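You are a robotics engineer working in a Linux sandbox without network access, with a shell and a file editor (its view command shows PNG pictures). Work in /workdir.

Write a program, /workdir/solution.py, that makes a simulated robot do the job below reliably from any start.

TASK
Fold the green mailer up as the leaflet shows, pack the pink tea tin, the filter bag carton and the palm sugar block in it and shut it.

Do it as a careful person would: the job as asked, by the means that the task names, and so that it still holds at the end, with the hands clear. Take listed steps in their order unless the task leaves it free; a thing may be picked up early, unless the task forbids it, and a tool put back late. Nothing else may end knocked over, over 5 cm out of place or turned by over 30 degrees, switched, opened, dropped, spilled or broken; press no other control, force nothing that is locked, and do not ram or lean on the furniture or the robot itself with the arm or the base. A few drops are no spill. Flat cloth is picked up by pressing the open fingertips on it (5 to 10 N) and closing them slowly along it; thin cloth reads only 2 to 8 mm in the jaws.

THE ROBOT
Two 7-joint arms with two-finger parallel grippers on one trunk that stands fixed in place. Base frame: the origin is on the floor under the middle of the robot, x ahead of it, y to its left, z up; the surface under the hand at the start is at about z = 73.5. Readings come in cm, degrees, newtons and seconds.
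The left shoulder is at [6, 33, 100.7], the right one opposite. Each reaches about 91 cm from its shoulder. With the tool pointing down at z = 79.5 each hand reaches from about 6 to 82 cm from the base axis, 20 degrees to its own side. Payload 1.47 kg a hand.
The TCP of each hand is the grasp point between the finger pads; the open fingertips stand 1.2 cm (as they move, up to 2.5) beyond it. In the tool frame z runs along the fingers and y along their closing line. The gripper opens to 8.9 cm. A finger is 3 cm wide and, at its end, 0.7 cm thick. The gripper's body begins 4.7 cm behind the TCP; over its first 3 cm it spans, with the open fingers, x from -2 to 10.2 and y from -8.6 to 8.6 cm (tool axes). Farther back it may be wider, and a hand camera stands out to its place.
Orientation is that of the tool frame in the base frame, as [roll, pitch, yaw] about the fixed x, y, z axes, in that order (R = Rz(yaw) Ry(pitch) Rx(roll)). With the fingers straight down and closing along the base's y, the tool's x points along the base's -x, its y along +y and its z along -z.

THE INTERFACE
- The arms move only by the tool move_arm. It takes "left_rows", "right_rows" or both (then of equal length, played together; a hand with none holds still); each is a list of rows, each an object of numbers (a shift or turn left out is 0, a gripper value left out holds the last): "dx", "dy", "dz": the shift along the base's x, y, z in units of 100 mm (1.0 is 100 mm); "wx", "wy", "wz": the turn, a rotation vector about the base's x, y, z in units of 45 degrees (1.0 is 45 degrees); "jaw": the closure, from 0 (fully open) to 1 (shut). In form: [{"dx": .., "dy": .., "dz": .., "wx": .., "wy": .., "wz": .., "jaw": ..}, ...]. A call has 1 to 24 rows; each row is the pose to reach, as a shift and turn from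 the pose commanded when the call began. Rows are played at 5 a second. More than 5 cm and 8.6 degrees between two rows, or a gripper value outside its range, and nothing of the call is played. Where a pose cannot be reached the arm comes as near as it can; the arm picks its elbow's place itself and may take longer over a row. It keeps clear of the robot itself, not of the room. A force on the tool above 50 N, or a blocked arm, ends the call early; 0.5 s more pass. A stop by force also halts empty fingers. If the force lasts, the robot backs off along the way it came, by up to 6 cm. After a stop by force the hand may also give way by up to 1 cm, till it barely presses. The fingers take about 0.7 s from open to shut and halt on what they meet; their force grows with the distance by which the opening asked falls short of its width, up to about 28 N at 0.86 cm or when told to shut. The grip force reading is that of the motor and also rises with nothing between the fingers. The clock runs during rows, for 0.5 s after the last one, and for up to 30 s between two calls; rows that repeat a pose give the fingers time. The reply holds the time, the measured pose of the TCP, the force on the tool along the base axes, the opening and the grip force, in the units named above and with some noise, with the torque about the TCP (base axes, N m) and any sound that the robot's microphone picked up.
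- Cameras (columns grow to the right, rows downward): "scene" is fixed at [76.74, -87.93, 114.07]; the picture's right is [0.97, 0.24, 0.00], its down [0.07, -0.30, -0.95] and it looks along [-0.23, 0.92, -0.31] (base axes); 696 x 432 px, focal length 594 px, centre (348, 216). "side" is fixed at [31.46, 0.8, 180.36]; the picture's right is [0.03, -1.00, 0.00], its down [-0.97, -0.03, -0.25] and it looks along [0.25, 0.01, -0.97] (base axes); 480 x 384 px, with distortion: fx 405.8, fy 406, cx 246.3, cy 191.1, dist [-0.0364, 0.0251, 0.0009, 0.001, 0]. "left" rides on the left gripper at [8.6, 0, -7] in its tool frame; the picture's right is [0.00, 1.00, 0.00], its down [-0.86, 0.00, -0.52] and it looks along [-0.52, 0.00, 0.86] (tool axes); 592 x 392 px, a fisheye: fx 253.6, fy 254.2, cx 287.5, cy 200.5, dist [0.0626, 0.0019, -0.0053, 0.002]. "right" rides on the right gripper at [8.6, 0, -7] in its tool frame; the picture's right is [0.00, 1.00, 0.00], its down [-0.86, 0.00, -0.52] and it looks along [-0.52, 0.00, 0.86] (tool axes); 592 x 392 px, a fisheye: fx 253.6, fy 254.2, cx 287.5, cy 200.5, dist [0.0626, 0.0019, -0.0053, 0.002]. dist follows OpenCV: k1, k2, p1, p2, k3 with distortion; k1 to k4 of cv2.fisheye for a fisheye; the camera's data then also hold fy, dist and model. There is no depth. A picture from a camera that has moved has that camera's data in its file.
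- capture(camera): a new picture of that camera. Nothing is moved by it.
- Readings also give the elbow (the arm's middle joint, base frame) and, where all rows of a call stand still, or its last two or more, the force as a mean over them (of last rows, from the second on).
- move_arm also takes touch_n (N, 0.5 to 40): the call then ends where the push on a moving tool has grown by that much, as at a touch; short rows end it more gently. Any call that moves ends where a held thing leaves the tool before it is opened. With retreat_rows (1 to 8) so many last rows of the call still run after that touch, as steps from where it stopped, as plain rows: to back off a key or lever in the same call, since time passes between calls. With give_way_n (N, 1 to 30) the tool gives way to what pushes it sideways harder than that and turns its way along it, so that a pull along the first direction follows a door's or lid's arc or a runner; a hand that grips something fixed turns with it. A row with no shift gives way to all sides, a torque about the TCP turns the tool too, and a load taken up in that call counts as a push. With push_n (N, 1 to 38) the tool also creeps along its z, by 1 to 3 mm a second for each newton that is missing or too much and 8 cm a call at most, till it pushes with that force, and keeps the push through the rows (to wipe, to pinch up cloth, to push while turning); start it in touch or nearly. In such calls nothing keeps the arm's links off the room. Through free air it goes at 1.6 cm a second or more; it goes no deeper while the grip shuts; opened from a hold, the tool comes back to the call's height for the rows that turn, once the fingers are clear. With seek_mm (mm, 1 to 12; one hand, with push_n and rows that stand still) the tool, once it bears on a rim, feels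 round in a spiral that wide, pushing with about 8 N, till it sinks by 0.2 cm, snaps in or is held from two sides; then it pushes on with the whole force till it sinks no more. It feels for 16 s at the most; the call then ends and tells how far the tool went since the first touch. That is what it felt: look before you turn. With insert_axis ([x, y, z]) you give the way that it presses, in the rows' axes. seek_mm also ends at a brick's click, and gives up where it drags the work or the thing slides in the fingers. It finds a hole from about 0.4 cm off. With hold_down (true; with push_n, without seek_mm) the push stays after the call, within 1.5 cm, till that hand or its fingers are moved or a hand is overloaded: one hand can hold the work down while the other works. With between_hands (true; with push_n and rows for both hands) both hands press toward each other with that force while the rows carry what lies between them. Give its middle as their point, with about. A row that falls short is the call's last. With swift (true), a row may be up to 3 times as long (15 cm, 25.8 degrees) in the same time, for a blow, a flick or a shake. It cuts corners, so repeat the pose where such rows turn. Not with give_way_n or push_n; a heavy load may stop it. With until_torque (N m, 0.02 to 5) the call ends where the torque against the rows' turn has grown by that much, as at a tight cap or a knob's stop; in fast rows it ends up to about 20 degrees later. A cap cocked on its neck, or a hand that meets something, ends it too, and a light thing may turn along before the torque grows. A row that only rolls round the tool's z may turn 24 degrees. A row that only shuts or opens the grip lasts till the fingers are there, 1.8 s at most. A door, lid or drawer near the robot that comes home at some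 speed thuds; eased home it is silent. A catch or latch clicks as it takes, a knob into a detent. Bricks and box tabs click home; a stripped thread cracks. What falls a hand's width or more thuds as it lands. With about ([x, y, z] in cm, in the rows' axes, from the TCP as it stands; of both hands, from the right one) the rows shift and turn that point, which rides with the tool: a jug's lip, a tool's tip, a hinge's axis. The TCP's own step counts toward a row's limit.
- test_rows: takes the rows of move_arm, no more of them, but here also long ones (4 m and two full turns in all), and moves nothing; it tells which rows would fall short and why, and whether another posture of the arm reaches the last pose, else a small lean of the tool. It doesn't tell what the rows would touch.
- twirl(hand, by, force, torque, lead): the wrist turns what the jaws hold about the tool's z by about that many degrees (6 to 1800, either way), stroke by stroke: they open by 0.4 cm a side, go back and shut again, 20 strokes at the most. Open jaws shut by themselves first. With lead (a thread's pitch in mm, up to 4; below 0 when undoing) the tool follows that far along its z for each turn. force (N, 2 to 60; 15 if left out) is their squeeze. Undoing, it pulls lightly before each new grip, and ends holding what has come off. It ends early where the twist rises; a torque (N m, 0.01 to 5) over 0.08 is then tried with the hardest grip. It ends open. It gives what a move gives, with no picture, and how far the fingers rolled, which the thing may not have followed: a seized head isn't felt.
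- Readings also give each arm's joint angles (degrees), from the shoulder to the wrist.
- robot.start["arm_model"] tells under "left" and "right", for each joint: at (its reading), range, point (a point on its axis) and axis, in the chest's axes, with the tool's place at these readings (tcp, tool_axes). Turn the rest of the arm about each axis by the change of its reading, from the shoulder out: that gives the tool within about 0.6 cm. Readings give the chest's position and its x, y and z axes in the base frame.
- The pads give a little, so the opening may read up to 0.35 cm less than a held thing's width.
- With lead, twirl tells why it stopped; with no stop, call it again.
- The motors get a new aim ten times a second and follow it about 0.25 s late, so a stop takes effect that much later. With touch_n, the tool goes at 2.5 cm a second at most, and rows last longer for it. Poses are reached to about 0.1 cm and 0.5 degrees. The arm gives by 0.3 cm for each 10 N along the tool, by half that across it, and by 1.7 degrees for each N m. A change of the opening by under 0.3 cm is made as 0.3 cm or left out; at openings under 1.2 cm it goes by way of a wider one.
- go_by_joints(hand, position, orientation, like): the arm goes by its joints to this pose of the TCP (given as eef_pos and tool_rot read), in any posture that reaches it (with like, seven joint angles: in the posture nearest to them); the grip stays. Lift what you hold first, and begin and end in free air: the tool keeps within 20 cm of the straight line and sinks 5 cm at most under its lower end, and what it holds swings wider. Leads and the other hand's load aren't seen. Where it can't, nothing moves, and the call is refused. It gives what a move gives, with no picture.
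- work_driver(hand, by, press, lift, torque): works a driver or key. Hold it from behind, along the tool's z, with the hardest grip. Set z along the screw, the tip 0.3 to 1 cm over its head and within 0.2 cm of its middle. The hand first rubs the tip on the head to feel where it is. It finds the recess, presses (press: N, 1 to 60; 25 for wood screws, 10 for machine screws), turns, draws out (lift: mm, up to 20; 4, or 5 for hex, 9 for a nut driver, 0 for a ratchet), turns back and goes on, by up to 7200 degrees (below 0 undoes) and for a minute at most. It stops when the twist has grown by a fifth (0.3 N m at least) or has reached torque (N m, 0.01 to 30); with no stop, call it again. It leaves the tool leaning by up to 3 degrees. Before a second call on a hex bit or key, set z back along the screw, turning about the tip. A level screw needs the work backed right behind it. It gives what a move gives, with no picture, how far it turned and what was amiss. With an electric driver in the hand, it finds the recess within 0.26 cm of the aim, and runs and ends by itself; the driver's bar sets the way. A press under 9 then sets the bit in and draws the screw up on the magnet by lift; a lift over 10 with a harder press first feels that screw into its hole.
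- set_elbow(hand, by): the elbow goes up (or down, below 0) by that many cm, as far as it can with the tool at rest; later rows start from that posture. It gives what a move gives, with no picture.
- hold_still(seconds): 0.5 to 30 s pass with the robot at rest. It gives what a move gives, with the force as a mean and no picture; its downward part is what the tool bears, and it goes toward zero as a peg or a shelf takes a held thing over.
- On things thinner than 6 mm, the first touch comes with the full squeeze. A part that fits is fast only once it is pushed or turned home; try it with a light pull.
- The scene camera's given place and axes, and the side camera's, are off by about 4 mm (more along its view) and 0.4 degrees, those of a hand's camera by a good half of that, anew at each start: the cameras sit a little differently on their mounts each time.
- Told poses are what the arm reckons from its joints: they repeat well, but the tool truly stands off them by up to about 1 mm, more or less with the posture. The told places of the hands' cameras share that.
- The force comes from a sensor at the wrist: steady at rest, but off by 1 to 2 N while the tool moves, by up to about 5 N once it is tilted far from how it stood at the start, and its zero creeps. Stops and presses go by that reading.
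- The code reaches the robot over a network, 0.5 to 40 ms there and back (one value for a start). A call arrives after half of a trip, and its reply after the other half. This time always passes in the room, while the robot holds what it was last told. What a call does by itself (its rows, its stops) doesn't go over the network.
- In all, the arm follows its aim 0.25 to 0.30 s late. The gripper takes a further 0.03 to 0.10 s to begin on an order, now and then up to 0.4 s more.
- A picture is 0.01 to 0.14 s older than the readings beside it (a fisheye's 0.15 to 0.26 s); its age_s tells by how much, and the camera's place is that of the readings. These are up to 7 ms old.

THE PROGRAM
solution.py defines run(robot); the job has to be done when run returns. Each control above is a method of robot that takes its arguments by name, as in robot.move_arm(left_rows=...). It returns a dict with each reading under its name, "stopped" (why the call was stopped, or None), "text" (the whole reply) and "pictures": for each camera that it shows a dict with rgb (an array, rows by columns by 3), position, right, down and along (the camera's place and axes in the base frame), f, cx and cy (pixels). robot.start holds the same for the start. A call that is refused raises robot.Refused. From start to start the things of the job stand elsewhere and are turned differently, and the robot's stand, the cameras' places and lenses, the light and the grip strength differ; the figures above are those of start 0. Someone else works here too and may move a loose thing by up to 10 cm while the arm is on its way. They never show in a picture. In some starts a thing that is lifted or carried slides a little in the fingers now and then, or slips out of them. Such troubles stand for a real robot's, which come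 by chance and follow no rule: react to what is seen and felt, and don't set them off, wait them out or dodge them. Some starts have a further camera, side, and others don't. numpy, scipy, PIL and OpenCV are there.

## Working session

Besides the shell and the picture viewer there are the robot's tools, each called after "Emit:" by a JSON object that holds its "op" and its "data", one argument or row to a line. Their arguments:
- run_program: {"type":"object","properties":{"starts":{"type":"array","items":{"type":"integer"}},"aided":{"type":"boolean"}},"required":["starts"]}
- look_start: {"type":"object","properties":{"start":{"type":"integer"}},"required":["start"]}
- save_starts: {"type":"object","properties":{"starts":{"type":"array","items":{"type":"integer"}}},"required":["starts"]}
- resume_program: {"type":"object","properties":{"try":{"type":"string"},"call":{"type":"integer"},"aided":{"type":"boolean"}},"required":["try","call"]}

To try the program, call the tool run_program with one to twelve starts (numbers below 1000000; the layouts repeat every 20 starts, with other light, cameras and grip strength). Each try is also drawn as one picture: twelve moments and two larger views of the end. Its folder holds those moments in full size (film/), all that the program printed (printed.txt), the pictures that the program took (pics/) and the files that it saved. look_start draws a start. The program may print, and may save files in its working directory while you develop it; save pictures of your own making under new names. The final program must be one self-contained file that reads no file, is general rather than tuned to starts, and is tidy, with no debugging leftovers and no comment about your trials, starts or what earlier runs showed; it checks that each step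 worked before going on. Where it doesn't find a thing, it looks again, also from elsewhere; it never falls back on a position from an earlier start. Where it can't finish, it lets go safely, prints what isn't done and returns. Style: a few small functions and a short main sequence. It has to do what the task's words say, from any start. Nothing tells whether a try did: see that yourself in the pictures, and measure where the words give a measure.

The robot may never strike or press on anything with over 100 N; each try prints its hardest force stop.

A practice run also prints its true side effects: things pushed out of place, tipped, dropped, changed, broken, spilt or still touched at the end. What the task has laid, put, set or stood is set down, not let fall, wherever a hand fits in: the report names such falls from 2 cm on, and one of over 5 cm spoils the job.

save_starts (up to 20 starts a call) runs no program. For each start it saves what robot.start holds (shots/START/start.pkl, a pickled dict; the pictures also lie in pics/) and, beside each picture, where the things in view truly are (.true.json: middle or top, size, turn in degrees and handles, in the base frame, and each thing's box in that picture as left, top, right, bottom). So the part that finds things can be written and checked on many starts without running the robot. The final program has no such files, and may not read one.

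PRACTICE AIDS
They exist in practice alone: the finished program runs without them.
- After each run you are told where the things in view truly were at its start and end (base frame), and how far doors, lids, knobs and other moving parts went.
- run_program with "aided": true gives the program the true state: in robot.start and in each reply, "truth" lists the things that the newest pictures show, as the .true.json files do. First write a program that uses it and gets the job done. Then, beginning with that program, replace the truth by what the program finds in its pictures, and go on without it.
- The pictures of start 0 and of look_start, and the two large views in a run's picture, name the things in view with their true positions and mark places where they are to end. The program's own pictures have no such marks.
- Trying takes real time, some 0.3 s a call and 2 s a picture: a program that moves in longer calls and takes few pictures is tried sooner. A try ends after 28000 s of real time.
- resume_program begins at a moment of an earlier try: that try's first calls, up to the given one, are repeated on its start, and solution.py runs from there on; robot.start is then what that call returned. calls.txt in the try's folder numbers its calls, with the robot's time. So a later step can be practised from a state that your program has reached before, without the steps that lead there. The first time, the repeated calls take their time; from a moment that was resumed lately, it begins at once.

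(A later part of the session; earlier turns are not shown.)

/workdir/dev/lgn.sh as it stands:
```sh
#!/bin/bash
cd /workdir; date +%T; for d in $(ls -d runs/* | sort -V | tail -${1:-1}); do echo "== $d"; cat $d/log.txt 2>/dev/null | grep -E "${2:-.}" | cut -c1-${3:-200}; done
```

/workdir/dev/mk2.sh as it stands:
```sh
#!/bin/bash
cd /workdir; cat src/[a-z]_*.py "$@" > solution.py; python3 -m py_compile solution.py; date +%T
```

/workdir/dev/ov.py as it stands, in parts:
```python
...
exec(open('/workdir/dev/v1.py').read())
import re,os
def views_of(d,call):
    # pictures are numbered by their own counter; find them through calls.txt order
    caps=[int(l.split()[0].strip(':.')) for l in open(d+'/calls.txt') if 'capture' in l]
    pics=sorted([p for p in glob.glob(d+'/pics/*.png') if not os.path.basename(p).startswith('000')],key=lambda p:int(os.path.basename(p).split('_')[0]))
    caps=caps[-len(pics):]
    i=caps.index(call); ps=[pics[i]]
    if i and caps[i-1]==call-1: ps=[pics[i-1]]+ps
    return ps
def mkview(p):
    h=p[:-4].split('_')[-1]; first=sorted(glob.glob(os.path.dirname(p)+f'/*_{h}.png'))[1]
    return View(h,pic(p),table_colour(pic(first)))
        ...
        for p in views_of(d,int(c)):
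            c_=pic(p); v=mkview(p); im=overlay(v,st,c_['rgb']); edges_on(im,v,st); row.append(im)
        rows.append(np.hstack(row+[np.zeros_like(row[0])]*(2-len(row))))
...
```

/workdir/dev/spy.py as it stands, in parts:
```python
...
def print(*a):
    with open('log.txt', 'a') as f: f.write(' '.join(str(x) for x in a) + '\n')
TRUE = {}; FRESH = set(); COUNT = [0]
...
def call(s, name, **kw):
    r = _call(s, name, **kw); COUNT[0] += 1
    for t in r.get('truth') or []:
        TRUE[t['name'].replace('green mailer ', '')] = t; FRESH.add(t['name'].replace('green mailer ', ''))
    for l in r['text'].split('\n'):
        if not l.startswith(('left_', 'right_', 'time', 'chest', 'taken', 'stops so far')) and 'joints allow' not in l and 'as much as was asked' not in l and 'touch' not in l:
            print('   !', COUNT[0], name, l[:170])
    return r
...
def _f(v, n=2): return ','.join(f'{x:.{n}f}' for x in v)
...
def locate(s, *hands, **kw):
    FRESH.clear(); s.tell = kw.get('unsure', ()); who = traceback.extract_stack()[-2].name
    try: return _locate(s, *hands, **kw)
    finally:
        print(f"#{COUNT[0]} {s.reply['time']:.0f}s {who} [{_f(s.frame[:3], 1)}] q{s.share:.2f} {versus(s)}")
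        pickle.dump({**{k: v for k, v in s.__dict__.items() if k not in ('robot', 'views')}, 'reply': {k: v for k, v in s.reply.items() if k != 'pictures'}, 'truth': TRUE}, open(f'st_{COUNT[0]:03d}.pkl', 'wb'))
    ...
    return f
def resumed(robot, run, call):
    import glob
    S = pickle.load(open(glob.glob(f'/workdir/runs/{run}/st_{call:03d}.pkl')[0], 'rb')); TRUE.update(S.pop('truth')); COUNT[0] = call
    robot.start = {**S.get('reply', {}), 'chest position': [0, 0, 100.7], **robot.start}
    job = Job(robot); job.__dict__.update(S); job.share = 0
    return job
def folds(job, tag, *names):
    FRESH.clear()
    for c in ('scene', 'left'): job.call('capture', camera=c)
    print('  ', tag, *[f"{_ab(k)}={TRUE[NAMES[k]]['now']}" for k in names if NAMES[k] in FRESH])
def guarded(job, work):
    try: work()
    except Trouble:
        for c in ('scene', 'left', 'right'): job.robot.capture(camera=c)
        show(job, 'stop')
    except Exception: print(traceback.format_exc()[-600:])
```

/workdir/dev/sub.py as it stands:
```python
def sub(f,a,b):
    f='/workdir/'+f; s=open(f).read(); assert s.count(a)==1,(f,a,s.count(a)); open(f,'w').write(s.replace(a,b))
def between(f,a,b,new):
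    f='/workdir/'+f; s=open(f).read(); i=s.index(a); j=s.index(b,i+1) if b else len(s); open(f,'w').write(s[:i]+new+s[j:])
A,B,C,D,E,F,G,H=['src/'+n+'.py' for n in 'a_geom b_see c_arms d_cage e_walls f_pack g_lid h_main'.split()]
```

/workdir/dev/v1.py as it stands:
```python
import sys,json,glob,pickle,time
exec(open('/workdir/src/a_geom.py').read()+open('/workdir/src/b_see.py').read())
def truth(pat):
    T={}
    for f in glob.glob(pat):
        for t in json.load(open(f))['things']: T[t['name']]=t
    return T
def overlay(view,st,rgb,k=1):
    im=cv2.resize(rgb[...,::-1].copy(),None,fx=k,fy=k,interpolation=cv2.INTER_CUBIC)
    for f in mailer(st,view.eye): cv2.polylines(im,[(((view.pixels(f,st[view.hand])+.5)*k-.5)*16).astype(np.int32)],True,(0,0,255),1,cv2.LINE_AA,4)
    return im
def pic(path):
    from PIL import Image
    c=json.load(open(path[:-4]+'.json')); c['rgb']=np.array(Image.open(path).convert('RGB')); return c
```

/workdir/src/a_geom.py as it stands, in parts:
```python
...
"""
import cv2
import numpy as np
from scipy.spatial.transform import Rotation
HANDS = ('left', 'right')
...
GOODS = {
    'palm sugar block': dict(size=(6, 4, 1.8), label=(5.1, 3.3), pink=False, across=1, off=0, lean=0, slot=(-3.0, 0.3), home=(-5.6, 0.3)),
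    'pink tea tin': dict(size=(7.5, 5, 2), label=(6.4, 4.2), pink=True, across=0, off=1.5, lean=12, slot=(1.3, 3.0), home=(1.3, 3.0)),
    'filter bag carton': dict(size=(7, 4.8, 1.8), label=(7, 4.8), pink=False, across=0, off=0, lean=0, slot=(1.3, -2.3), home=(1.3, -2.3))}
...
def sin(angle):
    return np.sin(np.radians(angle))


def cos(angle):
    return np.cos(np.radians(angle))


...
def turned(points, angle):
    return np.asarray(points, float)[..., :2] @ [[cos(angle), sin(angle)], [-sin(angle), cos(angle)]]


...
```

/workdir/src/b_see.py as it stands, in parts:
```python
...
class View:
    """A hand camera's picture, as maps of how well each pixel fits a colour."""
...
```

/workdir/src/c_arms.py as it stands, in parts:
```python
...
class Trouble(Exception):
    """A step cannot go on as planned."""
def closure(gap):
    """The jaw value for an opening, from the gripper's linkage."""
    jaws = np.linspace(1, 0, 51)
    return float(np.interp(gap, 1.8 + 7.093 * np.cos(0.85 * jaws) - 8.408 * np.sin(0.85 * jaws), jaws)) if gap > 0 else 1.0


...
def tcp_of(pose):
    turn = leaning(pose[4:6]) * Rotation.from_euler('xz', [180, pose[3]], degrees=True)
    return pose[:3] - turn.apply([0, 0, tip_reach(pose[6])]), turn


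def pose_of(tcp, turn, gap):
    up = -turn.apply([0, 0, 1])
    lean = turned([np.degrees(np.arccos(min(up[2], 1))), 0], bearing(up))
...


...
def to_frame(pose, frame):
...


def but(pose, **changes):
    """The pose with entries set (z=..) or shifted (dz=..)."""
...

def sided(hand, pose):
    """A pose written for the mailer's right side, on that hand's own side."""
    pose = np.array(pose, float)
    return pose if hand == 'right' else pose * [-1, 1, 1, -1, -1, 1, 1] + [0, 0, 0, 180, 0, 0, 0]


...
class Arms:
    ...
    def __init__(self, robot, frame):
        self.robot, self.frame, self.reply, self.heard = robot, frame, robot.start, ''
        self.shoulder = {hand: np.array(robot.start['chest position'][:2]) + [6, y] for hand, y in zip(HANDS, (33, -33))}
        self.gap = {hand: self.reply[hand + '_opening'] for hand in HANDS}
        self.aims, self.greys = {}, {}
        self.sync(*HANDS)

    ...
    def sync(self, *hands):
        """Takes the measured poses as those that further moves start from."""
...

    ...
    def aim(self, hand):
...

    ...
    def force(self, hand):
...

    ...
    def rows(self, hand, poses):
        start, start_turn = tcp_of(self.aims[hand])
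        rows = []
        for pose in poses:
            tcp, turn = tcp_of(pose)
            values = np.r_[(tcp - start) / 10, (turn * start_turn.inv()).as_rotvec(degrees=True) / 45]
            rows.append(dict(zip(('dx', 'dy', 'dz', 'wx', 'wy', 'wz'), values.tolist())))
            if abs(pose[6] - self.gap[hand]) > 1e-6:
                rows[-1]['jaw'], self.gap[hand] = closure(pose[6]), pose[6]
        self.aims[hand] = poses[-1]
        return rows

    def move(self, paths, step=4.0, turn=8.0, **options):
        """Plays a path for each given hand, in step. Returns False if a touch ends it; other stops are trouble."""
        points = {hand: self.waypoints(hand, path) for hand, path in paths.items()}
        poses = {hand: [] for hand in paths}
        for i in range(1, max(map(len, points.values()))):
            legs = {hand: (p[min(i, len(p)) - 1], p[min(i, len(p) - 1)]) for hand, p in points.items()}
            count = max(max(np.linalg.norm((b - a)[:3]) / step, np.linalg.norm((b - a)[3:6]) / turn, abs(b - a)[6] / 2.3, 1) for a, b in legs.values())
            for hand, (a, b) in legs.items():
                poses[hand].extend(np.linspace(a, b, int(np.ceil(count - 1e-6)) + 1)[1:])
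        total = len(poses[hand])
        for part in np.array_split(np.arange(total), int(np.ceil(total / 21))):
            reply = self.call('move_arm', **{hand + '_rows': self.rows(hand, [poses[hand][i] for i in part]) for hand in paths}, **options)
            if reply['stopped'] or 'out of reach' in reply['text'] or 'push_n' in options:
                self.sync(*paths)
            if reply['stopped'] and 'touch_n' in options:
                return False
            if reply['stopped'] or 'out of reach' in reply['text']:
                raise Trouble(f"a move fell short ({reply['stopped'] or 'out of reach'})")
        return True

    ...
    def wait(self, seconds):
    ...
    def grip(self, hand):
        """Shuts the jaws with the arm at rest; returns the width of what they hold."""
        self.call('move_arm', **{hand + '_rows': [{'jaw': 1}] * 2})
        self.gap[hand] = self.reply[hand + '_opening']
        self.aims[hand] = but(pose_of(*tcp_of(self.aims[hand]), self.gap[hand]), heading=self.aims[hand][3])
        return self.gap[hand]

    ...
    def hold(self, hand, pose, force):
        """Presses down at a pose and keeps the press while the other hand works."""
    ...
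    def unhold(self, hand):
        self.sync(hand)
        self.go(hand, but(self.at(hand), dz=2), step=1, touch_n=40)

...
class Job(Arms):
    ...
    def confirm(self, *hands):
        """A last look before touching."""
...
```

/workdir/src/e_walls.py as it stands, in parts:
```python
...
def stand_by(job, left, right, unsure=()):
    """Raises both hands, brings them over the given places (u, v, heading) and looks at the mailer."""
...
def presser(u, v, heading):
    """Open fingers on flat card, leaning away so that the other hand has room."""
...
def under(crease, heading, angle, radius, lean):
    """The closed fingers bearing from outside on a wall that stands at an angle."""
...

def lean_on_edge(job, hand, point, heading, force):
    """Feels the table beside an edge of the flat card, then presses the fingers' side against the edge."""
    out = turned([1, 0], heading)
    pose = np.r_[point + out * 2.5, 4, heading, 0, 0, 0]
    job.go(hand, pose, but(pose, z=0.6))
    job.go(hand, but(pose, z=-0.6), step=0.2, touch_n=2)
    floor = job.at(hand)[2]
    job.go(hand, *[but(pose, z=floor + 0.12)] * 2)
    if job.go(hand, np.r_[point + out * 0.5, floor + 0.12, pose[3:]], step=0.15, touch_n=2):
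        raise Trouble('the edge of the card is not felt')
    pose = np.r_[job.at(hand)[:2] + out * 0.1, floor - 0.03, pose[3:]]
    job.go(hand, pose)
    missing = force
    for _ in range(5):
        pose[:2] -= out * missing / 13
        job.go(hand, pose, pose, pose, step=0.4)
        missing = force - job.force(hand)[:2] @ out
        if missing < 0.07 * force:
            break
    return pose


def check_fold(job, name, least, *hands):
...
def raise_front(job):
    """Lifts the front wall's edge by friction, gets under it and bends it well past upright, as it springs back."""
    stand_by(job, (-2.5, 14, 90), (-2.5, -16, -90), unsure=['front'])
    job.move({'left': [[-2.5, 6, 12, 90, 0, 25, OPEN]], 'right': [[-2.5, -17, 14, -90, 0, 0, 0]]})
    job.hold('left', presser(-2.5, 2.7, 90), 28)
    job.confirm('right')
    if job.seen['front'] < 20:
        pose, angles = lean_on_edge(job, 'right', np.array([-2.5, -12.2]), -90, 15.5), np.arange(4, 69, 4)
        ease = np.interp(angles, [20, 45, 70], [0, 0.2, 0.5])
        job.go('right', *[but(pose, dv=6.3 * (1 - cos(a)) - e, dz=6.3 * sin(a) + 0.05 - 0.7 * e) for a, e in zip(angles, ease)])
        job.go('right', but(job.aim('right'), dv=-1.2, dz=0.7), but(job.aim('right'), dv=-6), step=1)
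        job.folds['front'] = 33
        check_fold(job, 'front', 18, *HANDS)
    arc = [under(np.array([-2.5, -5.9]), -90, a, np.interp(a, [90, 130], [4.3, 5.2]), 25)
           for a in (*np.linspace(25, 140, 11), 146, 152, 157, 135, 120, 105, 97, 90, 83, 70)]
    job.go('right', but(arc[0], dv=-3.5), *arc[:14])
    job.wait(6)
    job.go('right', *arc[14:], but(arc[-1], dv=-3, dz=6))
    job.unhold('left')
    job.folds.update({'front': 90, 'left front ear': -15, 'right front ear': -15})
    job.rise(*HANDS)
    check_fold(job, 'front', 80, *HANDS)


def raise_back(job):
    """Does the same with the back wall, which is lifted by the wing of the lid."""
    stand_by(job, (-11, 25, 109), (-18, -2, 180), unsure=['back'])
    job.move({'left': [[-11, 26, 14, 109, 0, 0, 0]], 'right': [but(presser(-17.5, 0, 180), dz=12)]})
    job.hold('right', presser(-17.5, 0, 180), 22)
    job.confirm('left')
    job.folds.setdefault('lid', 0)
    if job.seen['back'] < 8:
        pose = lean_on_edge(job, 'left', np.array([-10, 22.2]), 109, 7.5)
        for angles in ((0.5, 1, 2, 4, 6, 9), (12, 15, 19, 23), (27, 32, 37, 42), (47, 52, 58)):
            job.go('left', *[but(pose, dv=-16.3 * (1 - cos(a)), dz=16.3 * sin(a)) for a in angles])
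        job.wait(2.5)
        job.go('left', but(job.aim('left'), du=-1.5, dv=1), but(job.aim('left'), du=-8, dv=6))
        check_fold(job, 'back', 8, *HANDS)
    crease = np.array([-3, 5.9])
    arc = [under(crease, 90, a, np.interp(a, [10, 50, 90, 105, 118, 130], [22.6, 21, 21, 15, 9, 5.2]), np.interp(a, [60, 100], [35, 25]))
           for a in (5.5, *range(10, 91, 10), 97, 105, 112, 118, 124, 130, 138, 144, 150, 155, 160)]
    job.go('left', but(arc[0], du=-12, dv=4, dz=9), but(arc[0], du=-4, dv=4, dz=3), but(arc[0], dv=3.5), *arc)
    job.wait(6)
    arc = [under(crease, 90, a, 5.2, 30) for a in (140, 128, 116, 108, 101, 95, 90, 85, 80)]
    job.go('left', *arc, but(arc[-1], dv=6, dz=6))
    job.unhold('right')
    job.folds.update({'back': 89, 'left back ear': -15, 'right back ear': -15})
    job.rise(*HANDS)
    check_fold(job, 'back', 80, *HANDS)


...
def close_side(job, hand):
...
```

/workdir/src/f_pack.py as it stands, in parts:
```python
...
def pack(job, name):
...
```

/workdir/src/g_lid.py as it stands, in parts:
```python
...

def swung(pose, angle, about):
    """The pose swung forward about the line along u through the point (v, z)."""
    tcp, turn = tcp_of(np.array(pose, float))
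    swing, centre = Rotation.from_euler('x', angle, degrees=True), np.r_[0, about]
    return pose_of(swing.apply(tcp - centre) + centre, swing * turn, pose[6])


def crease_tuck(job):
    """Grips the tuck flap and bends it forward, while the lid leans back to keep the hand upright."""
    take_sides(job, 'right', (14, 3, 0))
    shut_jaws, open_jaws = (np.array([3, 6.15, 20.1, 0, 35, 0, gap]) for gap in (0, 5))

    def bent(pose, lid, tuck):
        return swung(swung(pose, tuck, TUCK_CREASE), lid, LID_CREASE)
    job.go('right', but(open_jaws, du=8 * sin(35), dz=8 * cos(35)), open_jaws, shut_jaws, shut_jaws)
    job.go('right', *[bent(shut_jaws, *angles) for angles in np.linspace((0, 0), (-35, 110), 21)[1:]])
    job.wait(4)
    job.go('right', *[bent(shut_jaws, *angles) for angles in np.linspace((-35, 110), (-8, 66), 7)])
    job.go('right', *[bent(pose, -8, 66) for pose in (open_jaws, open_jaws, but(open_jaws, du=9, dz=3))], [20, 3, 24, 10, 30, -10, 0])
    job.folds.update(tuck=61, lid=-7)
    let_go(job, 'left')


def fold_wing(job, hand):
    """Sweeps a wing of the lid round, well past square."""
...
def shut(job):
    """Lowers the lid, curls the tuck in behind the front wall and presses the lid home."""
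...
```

View /tmp/m.png

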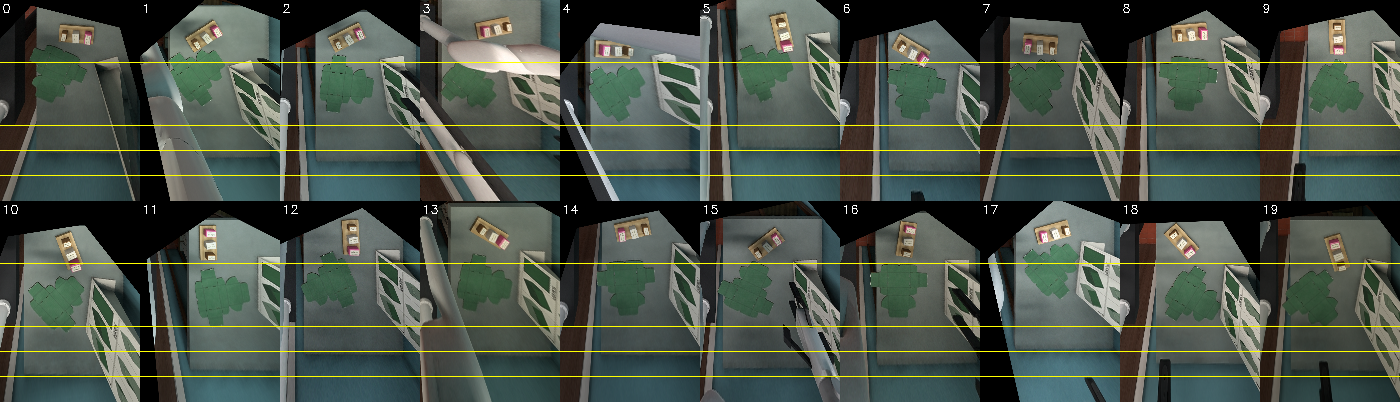

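```bash
cd /workdir && python3 - <<'E'
exec(open('/workdir/dev/sub.py').read())
sub(C,"def sided(hand, pose):",'''def swung(pose, turn, about):
    """The pose turned about a point by a rotation vector."""
    tcp, axes = tcp_of(np.array(pose, float))
    swing = Rotation.from_rotvec(turn, degrees=True)
    return pose_of(swing.apply(tcp - about) + about, swing * axes, pose[6])


def sided(hand, pose):''')
between(G,"def swung","def crease_tuck",'''def tipped(pose, angle, about):
    """The pose swung forward about the line along u through the point (v, z)."""
    return swung(pose, [angle, 0, 0], np.r_[0, about])


''')
s=open('/workdir/'+G).read(); i=s.index('def crease_tuck'); open('/workdir/'+G,'w').write(s[:i]+s[i:].replace('swung(','tipped('))
sub(E,"def lean_on_edge(job, hand, point, heading, force):","def lean_on_edge(job, hand, point, heading, force, gap=0):")
sub(E,"pose = np.r_[point + out * 2.5, 4, heading, 0, 0, 0]","pose = np.r_[point + out * 2.5, 4, heading, 0, 0, gap]")
between(E,"def raise_back(job):","    job.wait(6)\n    arc = [under(crease, 90, a, 5.2",'''def pry_lid(job):
    """Lifts the tuck's edge a little by friction with one finger, then slips the other finger under it as a ramp."""
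    pose = but(lean_on_edge(job, 'left', np.array([-3.2, 29.5]), 96, 5, gap=3), dv=-0.3, dz=3.7)
    job.go('left', pose, step=0.6)
    corner = pose[:3] + [*turned([-1.55, 2.1], 96), 0]
    dipped = swung(pose, [0, 20, 0], corner)
    ramp = swung(dipped, [-30, 0, 0], corner)
    job.go('left', dipped, ramp, swung(ramp, -15 * np.array([0, sin(30), cos(30)]), corner), turn=5)


def raise_back(job):
    """Does the same with the back wall, which is lifted by way of the lid."""
    stand_by(job, (-5, 28, 96), (-18, -2, 180), unsure=['back'])
    job.move({'left': [[-3.5, 34, 14, 96, 0, 0, 3]], 'right': [but(presser(-17.5, 0, 180), dz=12)]})
    job.hold('right', presser(-17.5, 0, 180), 22)
    job.confirm('left')
    job.folds.setdefault('lid', 0)
    crease = np.array([-3, 5.9])
    arc = [under(crease, 90, a, np.interp(a, [10, 50, 90, 105, 118, 130], [22.4, 21, 21, 15, 9, 5.2]), np.interp(a, [60, 100], [35, 25]))
           for a in (5.5, *range(10, 91, 10), 97, 105, 112, 118, 124, 130, 138, 144, 150, 155, 160)]
    if job.seen['back'] + 0.7 * job.seen.get('lid', 0) < 8:
        pry_lid(job)
    else:
        job.go('left', but(arc[0], dv=4, dz=5), but(arc[0], dv=3.5), arc[0])
    job.go('left', *arc[1:3])
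    check_fold(job, 'back', 6, *HANDS)
    job.go('left', *arc[3:])
''')
E
cat > dev/f3.py <<'E'
def run(robot):
    job = resumed(robot, '047_start17', 95); job.sync(*HANDS); h = 'left'
    _go = job.go
    def go(h, *p, **k):
        if k.get('turn') == 5:
            for q in p: _go(h, q, **k); look()
        else: return _go(h, *p, **k)
    def look():
        F = job.force(h); job.call('capture', camera='left'); O.append(f"{_f(F, 1)} b{TRUE['back wall']['now']} l{TRUE['lid']['now']}")
    def work():
        for i in range(6):
            O.clear(); job.go = go if i < 2 else _go
            job.go(h, [-3.5, 34, 14, 96, 0, 0, 3]); job.locate('left'); pry_lid(job); look()
            for a in (10, 18): job.go(h, under(np.array([-3, 5.9]), 90, a, 22.4, 35)); look()
            print('res', *O, sep=' | ') if 0 else print('res', ' | '.join(O))
            job.go(h, but(job.aim(h), dv=5))
    O = []; guarded(job, work)
E
dev/mk2.sh dev/spy.py dev/f3.py
```

```text
17:33:24
```

Emit:
{"op": "resume_program", "data": {
  "try": "047_start17",
  "call": 94,
  "aided": true
}}

```text
start 17: the program ran to its end; ended at 168 s after 2 calls; force stops 0; side effects: mailer left inner is still touched; picture: runs/054_start17/film.png
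truly, at the start (base frame, cm): green mailer middle [57.2, 8.1, 73.6], turned -132.0 degrees; pink tea tin middle [52.8, -23.8, 75.4], turned -101.0 degrees; green mailer inside top [57.5, 7.8, 73.8], turned -132.0 degrees; filter bag carton middle [61.5, -26.1, 75.3], turned -110.0 degrees; palm sugar block middle [70.2, -28.5, 75.3], turned -102.0 degrees; green mailer front wall middle [50.5, 14.1, 73.6], turned to 0.0 degrees (shut 90.0, open 0.0); green mailer right front ear middle [42.8, 5.5, 73.6], turned to -0.0 degrees (shut 90.0, open 0.0); green mailer right outer wall middle [48.8, -1.2, 73.6], turned to -0.0 degrees (shut 90.0, open 0.0); green mailer right wall top middle [46.5, -3.8, 73.6], turned to 0.0 degrees (shut 90.0, open 0.0); green mailer left front ear middle [58.4, 22.7, 73.6], turned to -0.0 degrees (shut 90.0, open 0.0); green mailer right inner wall middle [44.2, -6.3, 73.6], turned to 0.0 degrees (shut 90.0, open 0.0); green mailer left outer wall middle [65.6, 17.4, 73.6], turned to -0.0 degrees (shut 90.0, open 0.0); green mailer back wall middle [63.9, 2.0, 73.6], turned to -0.0 degrees (shut 90.0, open 0.0); green mailer right back ear middle [56.0, -6.5, 73.6], turned to 0.0 degrees (shut 90.0, open 0.0); green mailer left wall top middle [67.9, 19.9, 73.6], turned to 0.0 degrees (shut 90.0, open 0.0); green mailer left back ear middle [71.6, 10.7, 73.6], turned to 0.0 degrees (shut 90.0, open 0.0)
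truly, at the end (base frame, cm): green mailer middle [53.8, 10.0, 73.7], turned 0.0 degrees; pink tea tin middle [52.8, -23.8, 75.4], turned -101.0 degrees; green mailer inside top [53.8, 10.4, 73.8], turned 0.0 degrees; filter bag carton middle [61.5, -26.1, 75.3], turned -110.0 degrees; palm sugar block middle [70.2, -28.5, 75.3], turned -102.0 degrees; green mailer left inner wall middle [34.4, 10.0, 73.6], turned to 0.2 degrees (shut 90.0, open 0.0); green mailer left wall top middle [37.9, 10.0, 73.6], turned to -0.2 degrees (shut 90.0, open 0.0); green mailer left outer wall middle [41.3, 10.0, 73.6], turned to -0.0 degrees (shut 90.0, open 0.0); green mailer left front ear middle [42.4, 3.0, 76.6], turned to -20.6 degrees (shut 90.0, open 0.0); green mailer left back ear middle [42.2, 18.9, 73.7], turned to 0.2 degrees (shut 90.0, open 0.0); green mailer tuck flap middle [53.8, 36.5, 73.7], turned to 0.0 degrees (shut 90.0, open 0.0); green mailer front wall middle [53.8, 4.0, 76.8], turned to 87.9 degrees (shut 90.0, open 0.0); green mailer left lid wing middle [43.3, 28.0, 73.7], turned to 0.1 degrees (shut 90.0, open 0.0); green mailer back wall middle [53.8, 19.1, 73.7], turned to -0.0 degrees (shut 90.0, open 0.0); green mailer lid middle [53.8, 27.9, 73.7], turned to -0.0 degrees (shut 90.0, open 0.0); green mailer right lid wing middle [64.4, 28.0, 73.7], turned to 0.2 degrees (shut 90.0, open 0.0)
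truly, parts that move: green mailer front wall turns from 90 (shut) to 0 (open) degrees: 0 at the start, 0 to 88 on the way, 87.9 at the end; green mailer right front ear turns from 90 (shut) to 0 (open) degrees: -0 at the start, -0 to -0 on the way, -0 at the end; green mailer right outer wall turns from 90 (shut) to 0 (open) degrees: -0 at the start, -0 to -0 on the way, -0 at the end; green mailer right wall top turns from 90 (shut) to 0 (open) degrees: 0 at the start, 0 to 0 on the way, 0 at the end; green mailer left front ear turns from 90 (shut) to 0 (open) degrees: -0 at the start, -20.6 to -0 on the way, -20.6 at the end; green mailer right inner wall turns from 90 (shut) to 0 (open) degrees: 0 at the start, 0 to 0 on the way, 0 at the end; green mailer left outer wall turns from 90 (shut) to 0 (open) degrees: -0 at the start, -0 to -0 on the way, -0 at the end; green mailer back wall turns from 90 (shut) to 0 (open) degrees: -0 at the start, -0 to -0 on the way, -0 at the end
```

```bash
cd /workdir && dev/lgn.sh 1 . 300
```

```text
17:33:51
== runs/054_start17
#97 168s work [54.0,10.1,0.1] q0.91 err[0.15,0.12 0.1] LFE=-15/-20.6
; pry_lid(job); look()
                                            ~~~~~~~~~~^^^^^^^^
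  File "solution.py", line 1022, in locate
    pickle.dump({**{k: v for k, v in s.__dict__.items() if k not in ('robot', 'views')}, 'reply': {k: v for k, v in s.reply.items() if k != 'pictures'}, 'truth': TRUE}, open(f'st_{COUNT[0]:03d}.pkl', 'wb'))
    ~~~~~~~~~~~^^^^^^^^^^^^^^^^^^^^^^^^^^^^^^^^^^^^^^^^^^^^^^^^^^^^^^^^^^^^^^^^^^^^^^^^^^^^^^^^^^^^^^^^^^^^^^^^^^^^^^^^^^^^^^^^^^^^^^^^^^^^^^^^^^^^^^^^^^^^^^^^^^^^^^^^^^^^^^^^^^^^^^^^^^^^^^^^^^^^^^^^^^^^^^^
AttributeError: Can't get local object 'run.<locals>.go'
```

```bash
cd /workdir && sed -i "s/if k not in ('robot', 'views')}/if k not in ('robot', 'views') and not callable(v)}/" dev/spy.py && dev/mk2.sh dev/spy.py dev/f3.py
```

```text
17:34:01
```

Emit:
{"op": "resume_program", "data": {
  "try": "047_start17",
  "call": 94,
  "aided": true
}}

```text
start 17: the program ran to its end; ended at 188 s after 25 calls; force stops 0; side effects: mailer left inner is still touched; picture: runs/055_start17/film.png
truly, at the start (base frame, cm): green mailer middle [57.2, 8.1, 73.6], turned -132.0 degrees; pink tea tin middle [52.8, -23.8, 75.4], turned -101.0 degrees; green mailer inside top [57.5, 7.8, 73.8], turned -132.0 degrees; filter bag carton middle [61.5, -26.1, 75.3], turned -110.0 degrees; palm sugar block middle [70.2, -28.5, 75.3], turned -102.0 degrees; green mailer front wall middle [50.5, 14.1, 73.6], turned to 0.0 degrees (shut 90.0, open 0.0); green mailer right front ear middle [42.8, 5.5, 73.6], turned to -0.0 degrees (shut 90.0, open 0.0); green mailer right outer wall middle [48.8, -1.2, 73.6], turned to -0.0 degrees (shut 90.0, open 0.0); green mailer right wall top middle [46.5, -3.8, 73.6], turned to 0.0 degrees (shut 90.0, open 0.0); green mailer left front ear middle [58.4, 22.7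, 73.6], turned to -0.0 degrees (shut 90.0, open 0.0); green mailer right inner wall middle [44.2, -6.3, 73.6], turned to 0.0 degrees (shut 90.0, open 0.0); green mailer left outer wall middle [65.6, 17.4, 73.6], turned to -0.0 degrees (shut 90.0, open 0.0); green mailer back wall middle [63.9, 2.0, 73.6], turned to -0.0 degrees (shut 90.0, open 0.0); green mailer right back ear middle [56.0, -6.5, 73.6], turned to 0.0 degrees (shut 90.0, open 0.0); green mailer left wall top middle [67.9, 19.9, 73.6], turned to 0.0 degrees (shut 90.0, open 0.0); green mailer left back ear middle [71.6, 10.7, 73.6], turned to 0.0 degrees (shut 90.0, open 0.0)
truly, at the end (base frame, cm): green mailer middle [53.9, 9.8, 73.7], turned -1.0 degrees; pink tea tin middle [52.8, -23.8, 75.4], turned -101.0 degrees; green mailer inside top [53.9, 10.2, 73.8], turned -1.0 degrees; filter bag carton middle [61.5, -26.1, 75.3], turned -110.0 degrees; palm sugar block middle [70.2, -28.5, 75.3], turned -102.0 degrees; green mailer left inner wall middle [34.5, 10.0, 73.6], turned to 0.5 degrees (shut 90.0, open 0.0); green mailer left wall top middle [37.9, 10.0, 73.6], turned to -0.4 degrees (shut 90.0, open 0.0); green mailer left outer wall middle [41.4, 9.9, 73.7], turned to -0.1 degrees (shut 90.0, open 0.0); green mailer left front ear middle [42.4, 3.0, 76.6], turned to -20.6 degrees (shut 90.0, open 0.0); green mailer left back ear middle [42.4, 18.8, 73.7], turned to 1.0 degrees (shut 90.0, open 0.0); green mailer tuck flap middle [54.1, 36.3, 73.7], turned to 0.7 degrees (shut 90.0, open 0.0); green mailer front wall middle [53.8, 3.8, 76.8], turned to 87.9 degrees (shut 90.0, open 0.0); green mailer lid middle [54.1, 27.8, 73.7], turned to 0.3 degrees (shut 90.0, open 0.0); green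 mailer left lid wing middle [43.5, 27.9, 73.7], turned to 0.1 degrees (shut 90.0, open 0.0); green mailer back wall middle [54.0, 18.9, 73.7], turned to -0.2 degrees (shut 90.0, open 0.0); green mailer right lid wing middle [64.6, 27.7, 73.7], turned to 0.2 degrees (shut 90.0, open 0.0)
truly, parts that move: green mailer front wall turns from 90 (shut) to 0 (open) degrees: 0 at the start, 0 to 88 on the way, 87.9 at the end; green mailer right front ear turns from 90 (shut) to 0 (open) degrees: -0 at the start, -0 to -0 on the way, -0 at the end; green mailer right outer wall turns from 90 (shut) to 0 (open) degrees: -0 at the start, -0 to -0 on the way, -0 at the end; green mailer right wall top turns from 90 (shut) to 0 (open) degrees: 0 at the start, 0 to 0 on the way, 0 at the end; green mailer left front ear turns from 90 (shut) to 0 (open) degrees: -0 at the start, -20.6 to -0 on the way, -20.6 at the end; green mailer right inner wall turns from 90 (shut) to 0 (open) degrees: 0 at the start, 0 to 0 on the way, 0 at the end; green mailer left outer wall turns from 90 (shut) to 0 (open) degrees: -0 at the start, -0.7 to -0 on the way, -0.1 at the end; green mailer back wall turns from 90 (shut) to 0 (open) degrees: -0 at the start, -0.2 to 11.1 on the way, -0.2 at the end
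```

```bash
cd /workdir && dev/lgn.sh 1 . 300
```

```text
17:34:52
== runs/055_start17
#97 168s work [54.0,10.1,0.1] q0.91 err[0.15,0.12 0.1] LFE=-15/-20.6
res 0.7,5.7,0.9 b4.1 l5.3 | 0.8,6.2,0.7 b4.0 l5.5 | 2.6,11.7,1.8 b4.2 l6.9 | 2.6,11.7,1.8 b4.2 l6.9 | 0.0,1.1,-0.8 b6.8 l5.8 | -0.3,1.8,-1.4 b11.1 l9.6
   ! 117 move_arm stopped in row 2 (left hand): the held thing left the tool; the commanded pose is now the measured one
   TROUBLE 117 a move fell short (stopped in row 2 (left hand): the held thing left the tool; the commanded pose is now the measured one) ['work', 'go', 'go', 'move']
#117 188s stop L[-3.01,33.45,5.93] F[-0.5,0.4,-0.8] R[-17.46,-0.10,0.90] F[-2.4,-5.9,21.4]
```

```bash
cd /workdir && grep -h -o -E "stopped in row.{0,110}|stopped[^;]{0,80}touch.{0,60}" runs/*/log.txt runs/*/printed.txt | sed -E 's/[0-9.]+/N/g' | sort | uniq -c | sort -rn | head; grep -h -E "^ +!" runs/*/log.txt | sed -E 's/[-0-9.]+/N/g' | cut -c1-150 | sort | uniq -c | sort -rn | head -20
```

```text
     38 stopped in row N (left hand): touch
      3 stopped in row N (right hand): touch
      3 stopped in row N (left hand): the held thing left the tool; the commanded pose is now the measured one
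      2 stopped in row N (right hand): the force on the tool passed its limit at N N (the readings are from after the stop); the co
      2 stopped in row N (left hand): the force on the tool changed by as much as was asked; the commanded pose now lies on the row
      1 stopped in row N (right hand): the held thing left the tool; the commanded pose is now the measured one
      1 stopped in row N (right hand): the force on the tool changed by as much as was asked; the commanded pose now lies on the row
      1 stopped in row N (left hand): the held thing left the tool; the commanded pose is now the measured one) ['work', 'go', 'go',
      1 stopped in row N (left hand): the force on the tool passed its limit at N N (the readings are from after the stop); the com
     38    ! N stopped in row N (left hand): touch
     19    ! N stops so far: N, the hardest at N N
     15    ! N right hand out of reach, approached as far as the arm can: row N (row N: the arm would meet the other arm; short by N cm and N degrees)
      4    ! N left hand out of reach, approached as far as the arm can: row N (row N: joint N, N at its end (N is at the shoulder); short by N cm and N degre
      3    ! N stopped in row N (right hand): touch
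      3    ! N right hand out of reach, approached as far as the arm can: row N (row N: joint N at its end (N is at the shoulder); short by N cm and N degrees
      2    ! N stopped in row N (right hand): the force on the tool passed its limit at N N (the readings are from after the stop); the commanded pose is now 
      2    ! N stopped in row N (left hand): the held thing left the tool; the commanded pose is now the measured one
      2    ! N heard: click, click
      1    ! N stopped in row N (right hand): the held thing left the tool; the commanded pose is now the measured one
      1    ! N stopped in row N (left hand): the force on the tool passed its limit at N N (the readings are from after the stop); the commanded pose is now t
      1    ! N move_arm stopped in row N (left hand): the held thing left the tool; the commanded pose is now the measured one
      1    ! N move_arm right hand out of reach, approached as far as the arm can: row N (row N: the arm would meet the other arm; short by N cm and N degrees
      1    ! N left hand out of reach, approached as far as the arm can: row N (row N: the arm would meet the robot's body; short by N cm and N degrees)
      1    ! N left hand out of reach, approached as far as the arm can: row N (row N: joint N at its end (N is at the shoulder); short by N cm and N degrees)
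      1    ! N left hand out of reach, approached as far as the arm can: row N
```

```bash
cd /workdir && python3 - <<'E'
exec(open('/workdir/dev/sub.py').read())
sub(A,"import cv2\n","import re\n\nimport cv2\n")
sub(C,"""            if abs(pose[6] - self.gap[hand]) > 1e-6:
                rows[-1]['jaw'], self.gap[hand] = closure(pose[6]), pose[6]
        self.aims[hand] = poses[-1]
""","""            if pose[6] != self.gripped.get(hand):
                rows[-1]['jaw'], self.gripped[hand] = closure(pose[6]), None
        self.aims[hand], self.gap[hand] = poses[-1], poses[-1][6]
""")
between(C,"        total = len(poses[hand])","    def go(","""        for first in range(0, len(poses[hand]), 24):
            reply = self.call('move_arm', **{hand + '_rows': self.rows(hand, poses[hand][first:first + 24]) for hand in paths}, **options)
            stop = reply['stopped'] or ''.join(re.findall('out of reach.*', reply['text']))
            if stop:
                row = first + int((re.findall(r'row (\\d+)', stop) + [1])[0]) - 1
                self.gap.update({hand: poses[hand][row][6] for hand in paths})
            if stop or 'push_n' in options:
                self.sync(*paths)
            if 'left the tool' in stop:
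                return self.move({hand: [to_frame(pose, self.frame) for pose in poses[hand][row:]] for hand in paths}, step, turn, **options)
            if reply['stopped'] and 'touch_n' in options:
                return False
            if stop:
                raise Trouble(f'a move fell short: {stop}')
        return True

""")
sub(C,"self.aims, self.greys = {}, {}","self.aims, self.gripped, self.greys = {}, {}, {}")
sub(C,"self.gap[hand] = self.reply[hand + '_opening']\n        self.aims","self.gap[hand] = self.gripped[hand] = self.reply[hand + '_opening']\n        self.aims")
sub(C,", step=1, touch_n=40)",", step=1)")
sub(E,"-15 * np.array([0, sin(30)","-10 * np.array([0, sin(30)")
E
cat > dev/f3.py <<'E'
def run(robot):
    job = resumed(robot, '047_start17', 91); job.sync(*HANDS); job.play = {}
    def work():
        raise_back(job); close_side(job, 'left'); close_side(job, 'right')
        for name in GOODS: pack(job, name)
        crease_tuck(job); fold_wing(job, 'right'); fold_wing(job, 'left'); shut(job)
    guarded(job, work)
E
dev/mk2.sh dev/spy.py dev/f3.py
```

```text
17:35:41
```

Emit:
{"op": "resume_program", "data": {
  "try": "047_start17",
  "call": 89,
  "aided": true
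}}

```text
start 17: the program ran to its end; ended at 359 s after 108 calls; force stops 0; side effects: mailer front is still touched; mailer right inner is still touched; picture: runs/056_start17/film.png
truly, at the start (base frame, cm): green mailer middle [57.2, 8.1, 73.6], turned -132.0 degrees; pink tea tin middle [52.8, -23.8, 75.4], turned -101.0 degrees; green mailer inside top [57.5, 7.8, 73.8], turned -132.0 degrees; filter bag carton middle [61.5, -26.1, 75.3], turned -110.0 degrees; palm sugar block middle [70.2, -28.5, 75.3], turned -102.0 degrees; green mailer front wall middle [50.5, 14.1, 73.6], turned to 0.0 degrees (shut 90.0, open 0.0); green mailer right front ear middle [42.8, 5.5, 73.6], turned to -0.0 degrees (shut 90.0, open 0.0); green mailer right outer wall middle [48.8, -1.2, 73.6], turned to -0.0 degrees (shut 90.0, open 0.0); green mailer right wall top middle [46.5, -3.8, 73.6], turned to 0.0 degrees (shut 90.0, open 0.0); green mailer left front ear middle [58.4, 22.7, 73.6], turned to -0.0 degrees (shut 90.0, open 0.0); green mailer right inner wall middle [44.2, -6.3, 73.6], turned to 0.0 degrees (shut 90.0, open 0.0); green mailer left outer wall middle [65.6, 17.4, 73.6], turned to -0.0 degrees (shut 90.0, open 0.0); green mailer back wall middle [63.9, 2.0, 73.6], turned to -0.0 degrees (shut 90.0, open 0.0); green mailer right back ear middle [56.0, -6.5, 73.6], turned to 0.0 degrees (shut 90.0, open 0.0); green mailer left wall top middle [67.9, 19.9, 73.6], turned to 0.0 degrees (shut 90.0, open 0.0); green mailer left back ear middle [71.6, 10.7, 73.6], turned to 0.0 degrees (shut 90.0, open 0.0)
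truly, at the end (base frame, cm): green mailer middle [48.5, 14.9, 73.7], turned -92.0 degrees; pink tea tin middle [52.8, -23.8, 75.4], turned -101.0 degrees; green mailer inside top [48.9, 14.9, 73.8], turned -92.0 degrees; filter bag carton middle [61.5, -26.1, 75.3], turned -110.0 degrees; palm sugar block middle [70.2, -28.5, 75.3], turned -102.0 degrees; green mailer front wall middle [42.6, 15.2, 76.8], turned to 89.8 degrees (shut 90.0, open 0.0); green mailer right inner wall middle [48.1, 4.4, 81.1], turned to 36.9 degrees (shut 90.0, open 0.0); green mailer left wall top middle [48.9, 24.0, 80.0], turned to 89.6 degrees (shut 90.0, open 0.0); green mailer left inner wall middle [48.9, 23.6, 76.9], turned to 89.7 degrees (shut 90.0, open 0.0); green mailer left outer wall middle [48.9, 24.3, 76.8], turned to 89.6 degrees (shut 90.0, open 0.0); green mailer right wall top middle [48.0, 1.8, 79.0], turned to 56.3 degrees (shut 90.0, open 0.0); green mailer right front ear middle [44.9, 5.9, 76.8], turned to 86.6 degrees (shut 90.0, open 0.0); green mailer left back ear middle [52.3, 23.8, 76.8], turned to 89.5 degrees (shut 90.0, open 0.0); green mailer right outer wall middle [48.1, 3.6, 76.2], turned to 50.7 degrees (shut 90.0, open 0.0); green mailer right lid wing middle [54.6, 4.2, 85.8], turned to -1.4 degrees (shut 90.0, open 0.0); green mailer right back ear middle [51.6, 5.8, 76.8], turned to 89.6 degrees (shut 90.0, open 0.0)
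truly, parts that move: green mailer front wall turns from 90 (shut) to 0 (open) degrees: 0 at the start, 0 to 90.2 on the way, 89.8 at the end; green mailer right front ear turns from 90 (shut) to 0 (open) degrees: -0 at the start, -21.1 to 146.1 on the way, 86.6 at the end; green mailer right outer wall turns from 90 (shut) to 0 (open) degrees: -0 at the start, -0 to 90.4 on the way, 50.7 at the end; green mailer right wall top turns from 90 (shut) to 0 (open) degrees: 0 at the start, 0 to 99.2 on the way, 56.3 at the end; green mailer left front ear turns from 90 (shut) to 0 (open) degrees: -0 at the start, -20.6 to 149.7 on the way, 89.5 at the end; green mailer right inner wall turns from 90 (shut) to 0 (open) degrees: 0 at the start, 0 to 66.3 on the way, 36.9 at the end; green mailer left outer wall turns from 90 (shut) to 0 (open) degrees: -0 at the start, -0 to 90.4 on the way, 89.6 at the end; green mailer back wall turns from 90 (shut) to 0 (open) degrees: -0 at the start, -0 to 153.3 on the way, 88.2 at the end
```

```bash
cd /workdir && dev/lgn.sh 1
```

```text
17:39:58
== runs/056_start17
#95 164s stand_by [53.9,10.0,0.1] q0.96 err[0.08,0.06 0.1] back=-0/0.0
#99 169s confirm [53.9,10.0,0.1] q0.92 err[0.15,0.04 0.1] LFE=-15/-20.6
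#112 188s check_fold [54.1,9.6,-0.9] q0.62 err[0.16,-0.21 -0.9] back=16/12.3 lid=2/11.2 LFE=-15/-20.6
   ! 113 move_arm stopped in row 12 (left hand): the held thing left the tool; the commanded pose is now the measured one
#120 207s check_fold [53.9,9.7,-1.1] q0.94 err[0.03,0.06 -0.1] back=89/88.3
#124 214s overview [54.1,9.6,-1.0] q0.97 err[0.17,-0.00 0.0]
#128 220s confirm [54.2,9.6,-0.8] q0.88 err[0.26,0.03 0.2]
#137 239s stand_by [48.1,15.3,-90.0] q0.97 err[-0.07,0.19 -0.0]
#140 241s confirm [48.0,15.2,-90.0] q0.80 err[-0.04,0.06 -0.0]
#143 243s steady [47.8,15.1,-90.7] q0.89 err[-0.01,-0.07 -0.7] RBE=-15/-20.1
#155 275s close_side [47.8,15.1,-90.4] q0.92 err[0.00,-0.10 -0.4]
   ! 161 move_arm stopped in row 1 (left hand): the held thing left the tool; the commanded pose is now the measured one
   ! 164 move_arm heard: click, click
#171 307s stand_by [48.3,15.3,-90.8] q0.93 err[-0.18,0.54 -0.8] LT=81/89.7 LI=99/89.6
#174 309s confirm [48.7,15.1,-92.0] q0.81 err[-0.07,0.90 -2.0] LT=81/89.7 LI=99/89.6
#177 312s steady [48.7,15.1,-92.1] q0.84 err[-0.16,0.05 -0.1] LT=81/89.7 LI=99/89.6
#187 336s close_side [48.6,15.0,-92.3] q0.77 err[-0.13,-0.02 -0.3] LT=81/89.7 LI=99/89.7 RFE=90/84.3
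   TROUBLE 196 the tabs of the right wall did not click home ['guarded', 'work', 'close_side', 'roll_side']
#196 359s stop L[-4.12,-5.95,3.21] F[-0.4,-1.5,1.4] R[9.10,-2.94,9.93] F[0.8,0.4,-0.6]
```

```bash
cd /workdir && python3 dev/ov.py 056_start17 171 056_start17 174 056_start17 187; tail -14 runs/056_start17/calls.txt; ls runs/056_start17/pics | tail -6
```

```text
184 336.4 s capture
185 336.5 s capture
186 341.1 s move_arm
187 342.3 s move_arm
188 343.5 s move_arm
189 347.1 s move_arm
190 350.4 s move_arm
191 353.4 s move_arm
192 356.3 s move_arm
193 357.9 s move_arm
194 359.0 s move_arm
195 359.1 s capture
196 359.1 s capture
197 359.1 s capture
233_scene.json
233_scene.png
234_left.json
234_left.png
235_right.json
235_right.pngTraceback (most recent call last):
  File "/workdir/dev/ov.py", line 24, in <module>
    for p in views_of(d,int(c)):
             ~~~~~~~~^^^^^^^^^^
  File "/workdir/dev/ov.py", line 9, in views_of
    i=caps.index(call); ps=[pics[i]]
ValueError: 187 is not in list
```

View /tmp/m.png

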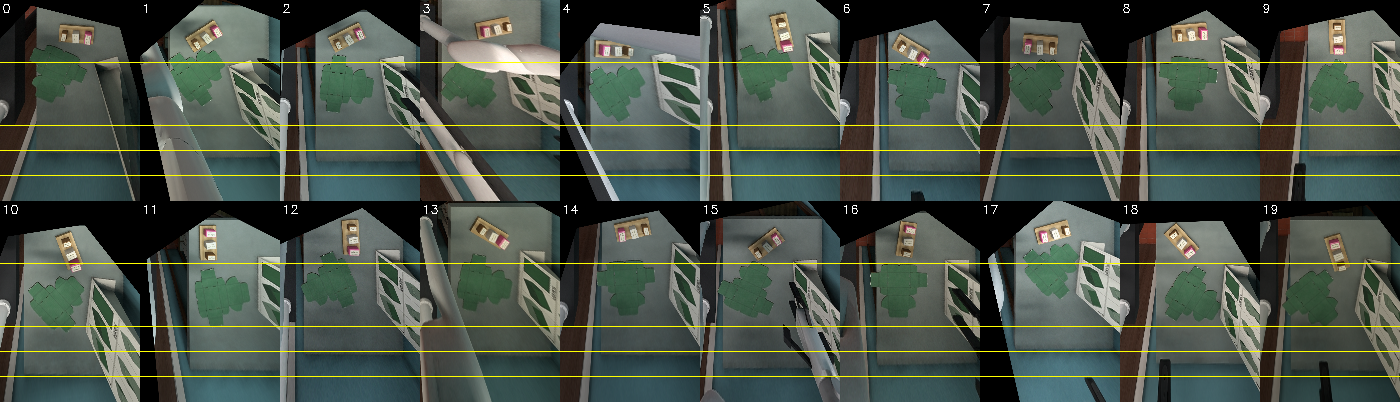

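```bash
cd /workdir && python3 - <<'E'
exec(open('/workdir/dev/sub.py').read())
sub('dev/ov.py',"views_of(d,int(c)):","views_of(d,int(c)-int(os.environ.get('OFF',0))):")
sub('dev/ov.py',"v=mkview(p);","h=p[:-4].split('_')[-1]; v=View(h,c_,S['greys'][h]);")
sub('dev/spy.py',"def resumed(robot, run, call):","def resumed(robot, run, call, count=None):")
sub('dev/spy.py',"COUNT[0] = call\n","COUNT[0] = count or call\n")
E
OFF=2 python3 dev/ov.py 056_start17 171 056_start17 174 056_start17 187
```

```text
(no output)
```

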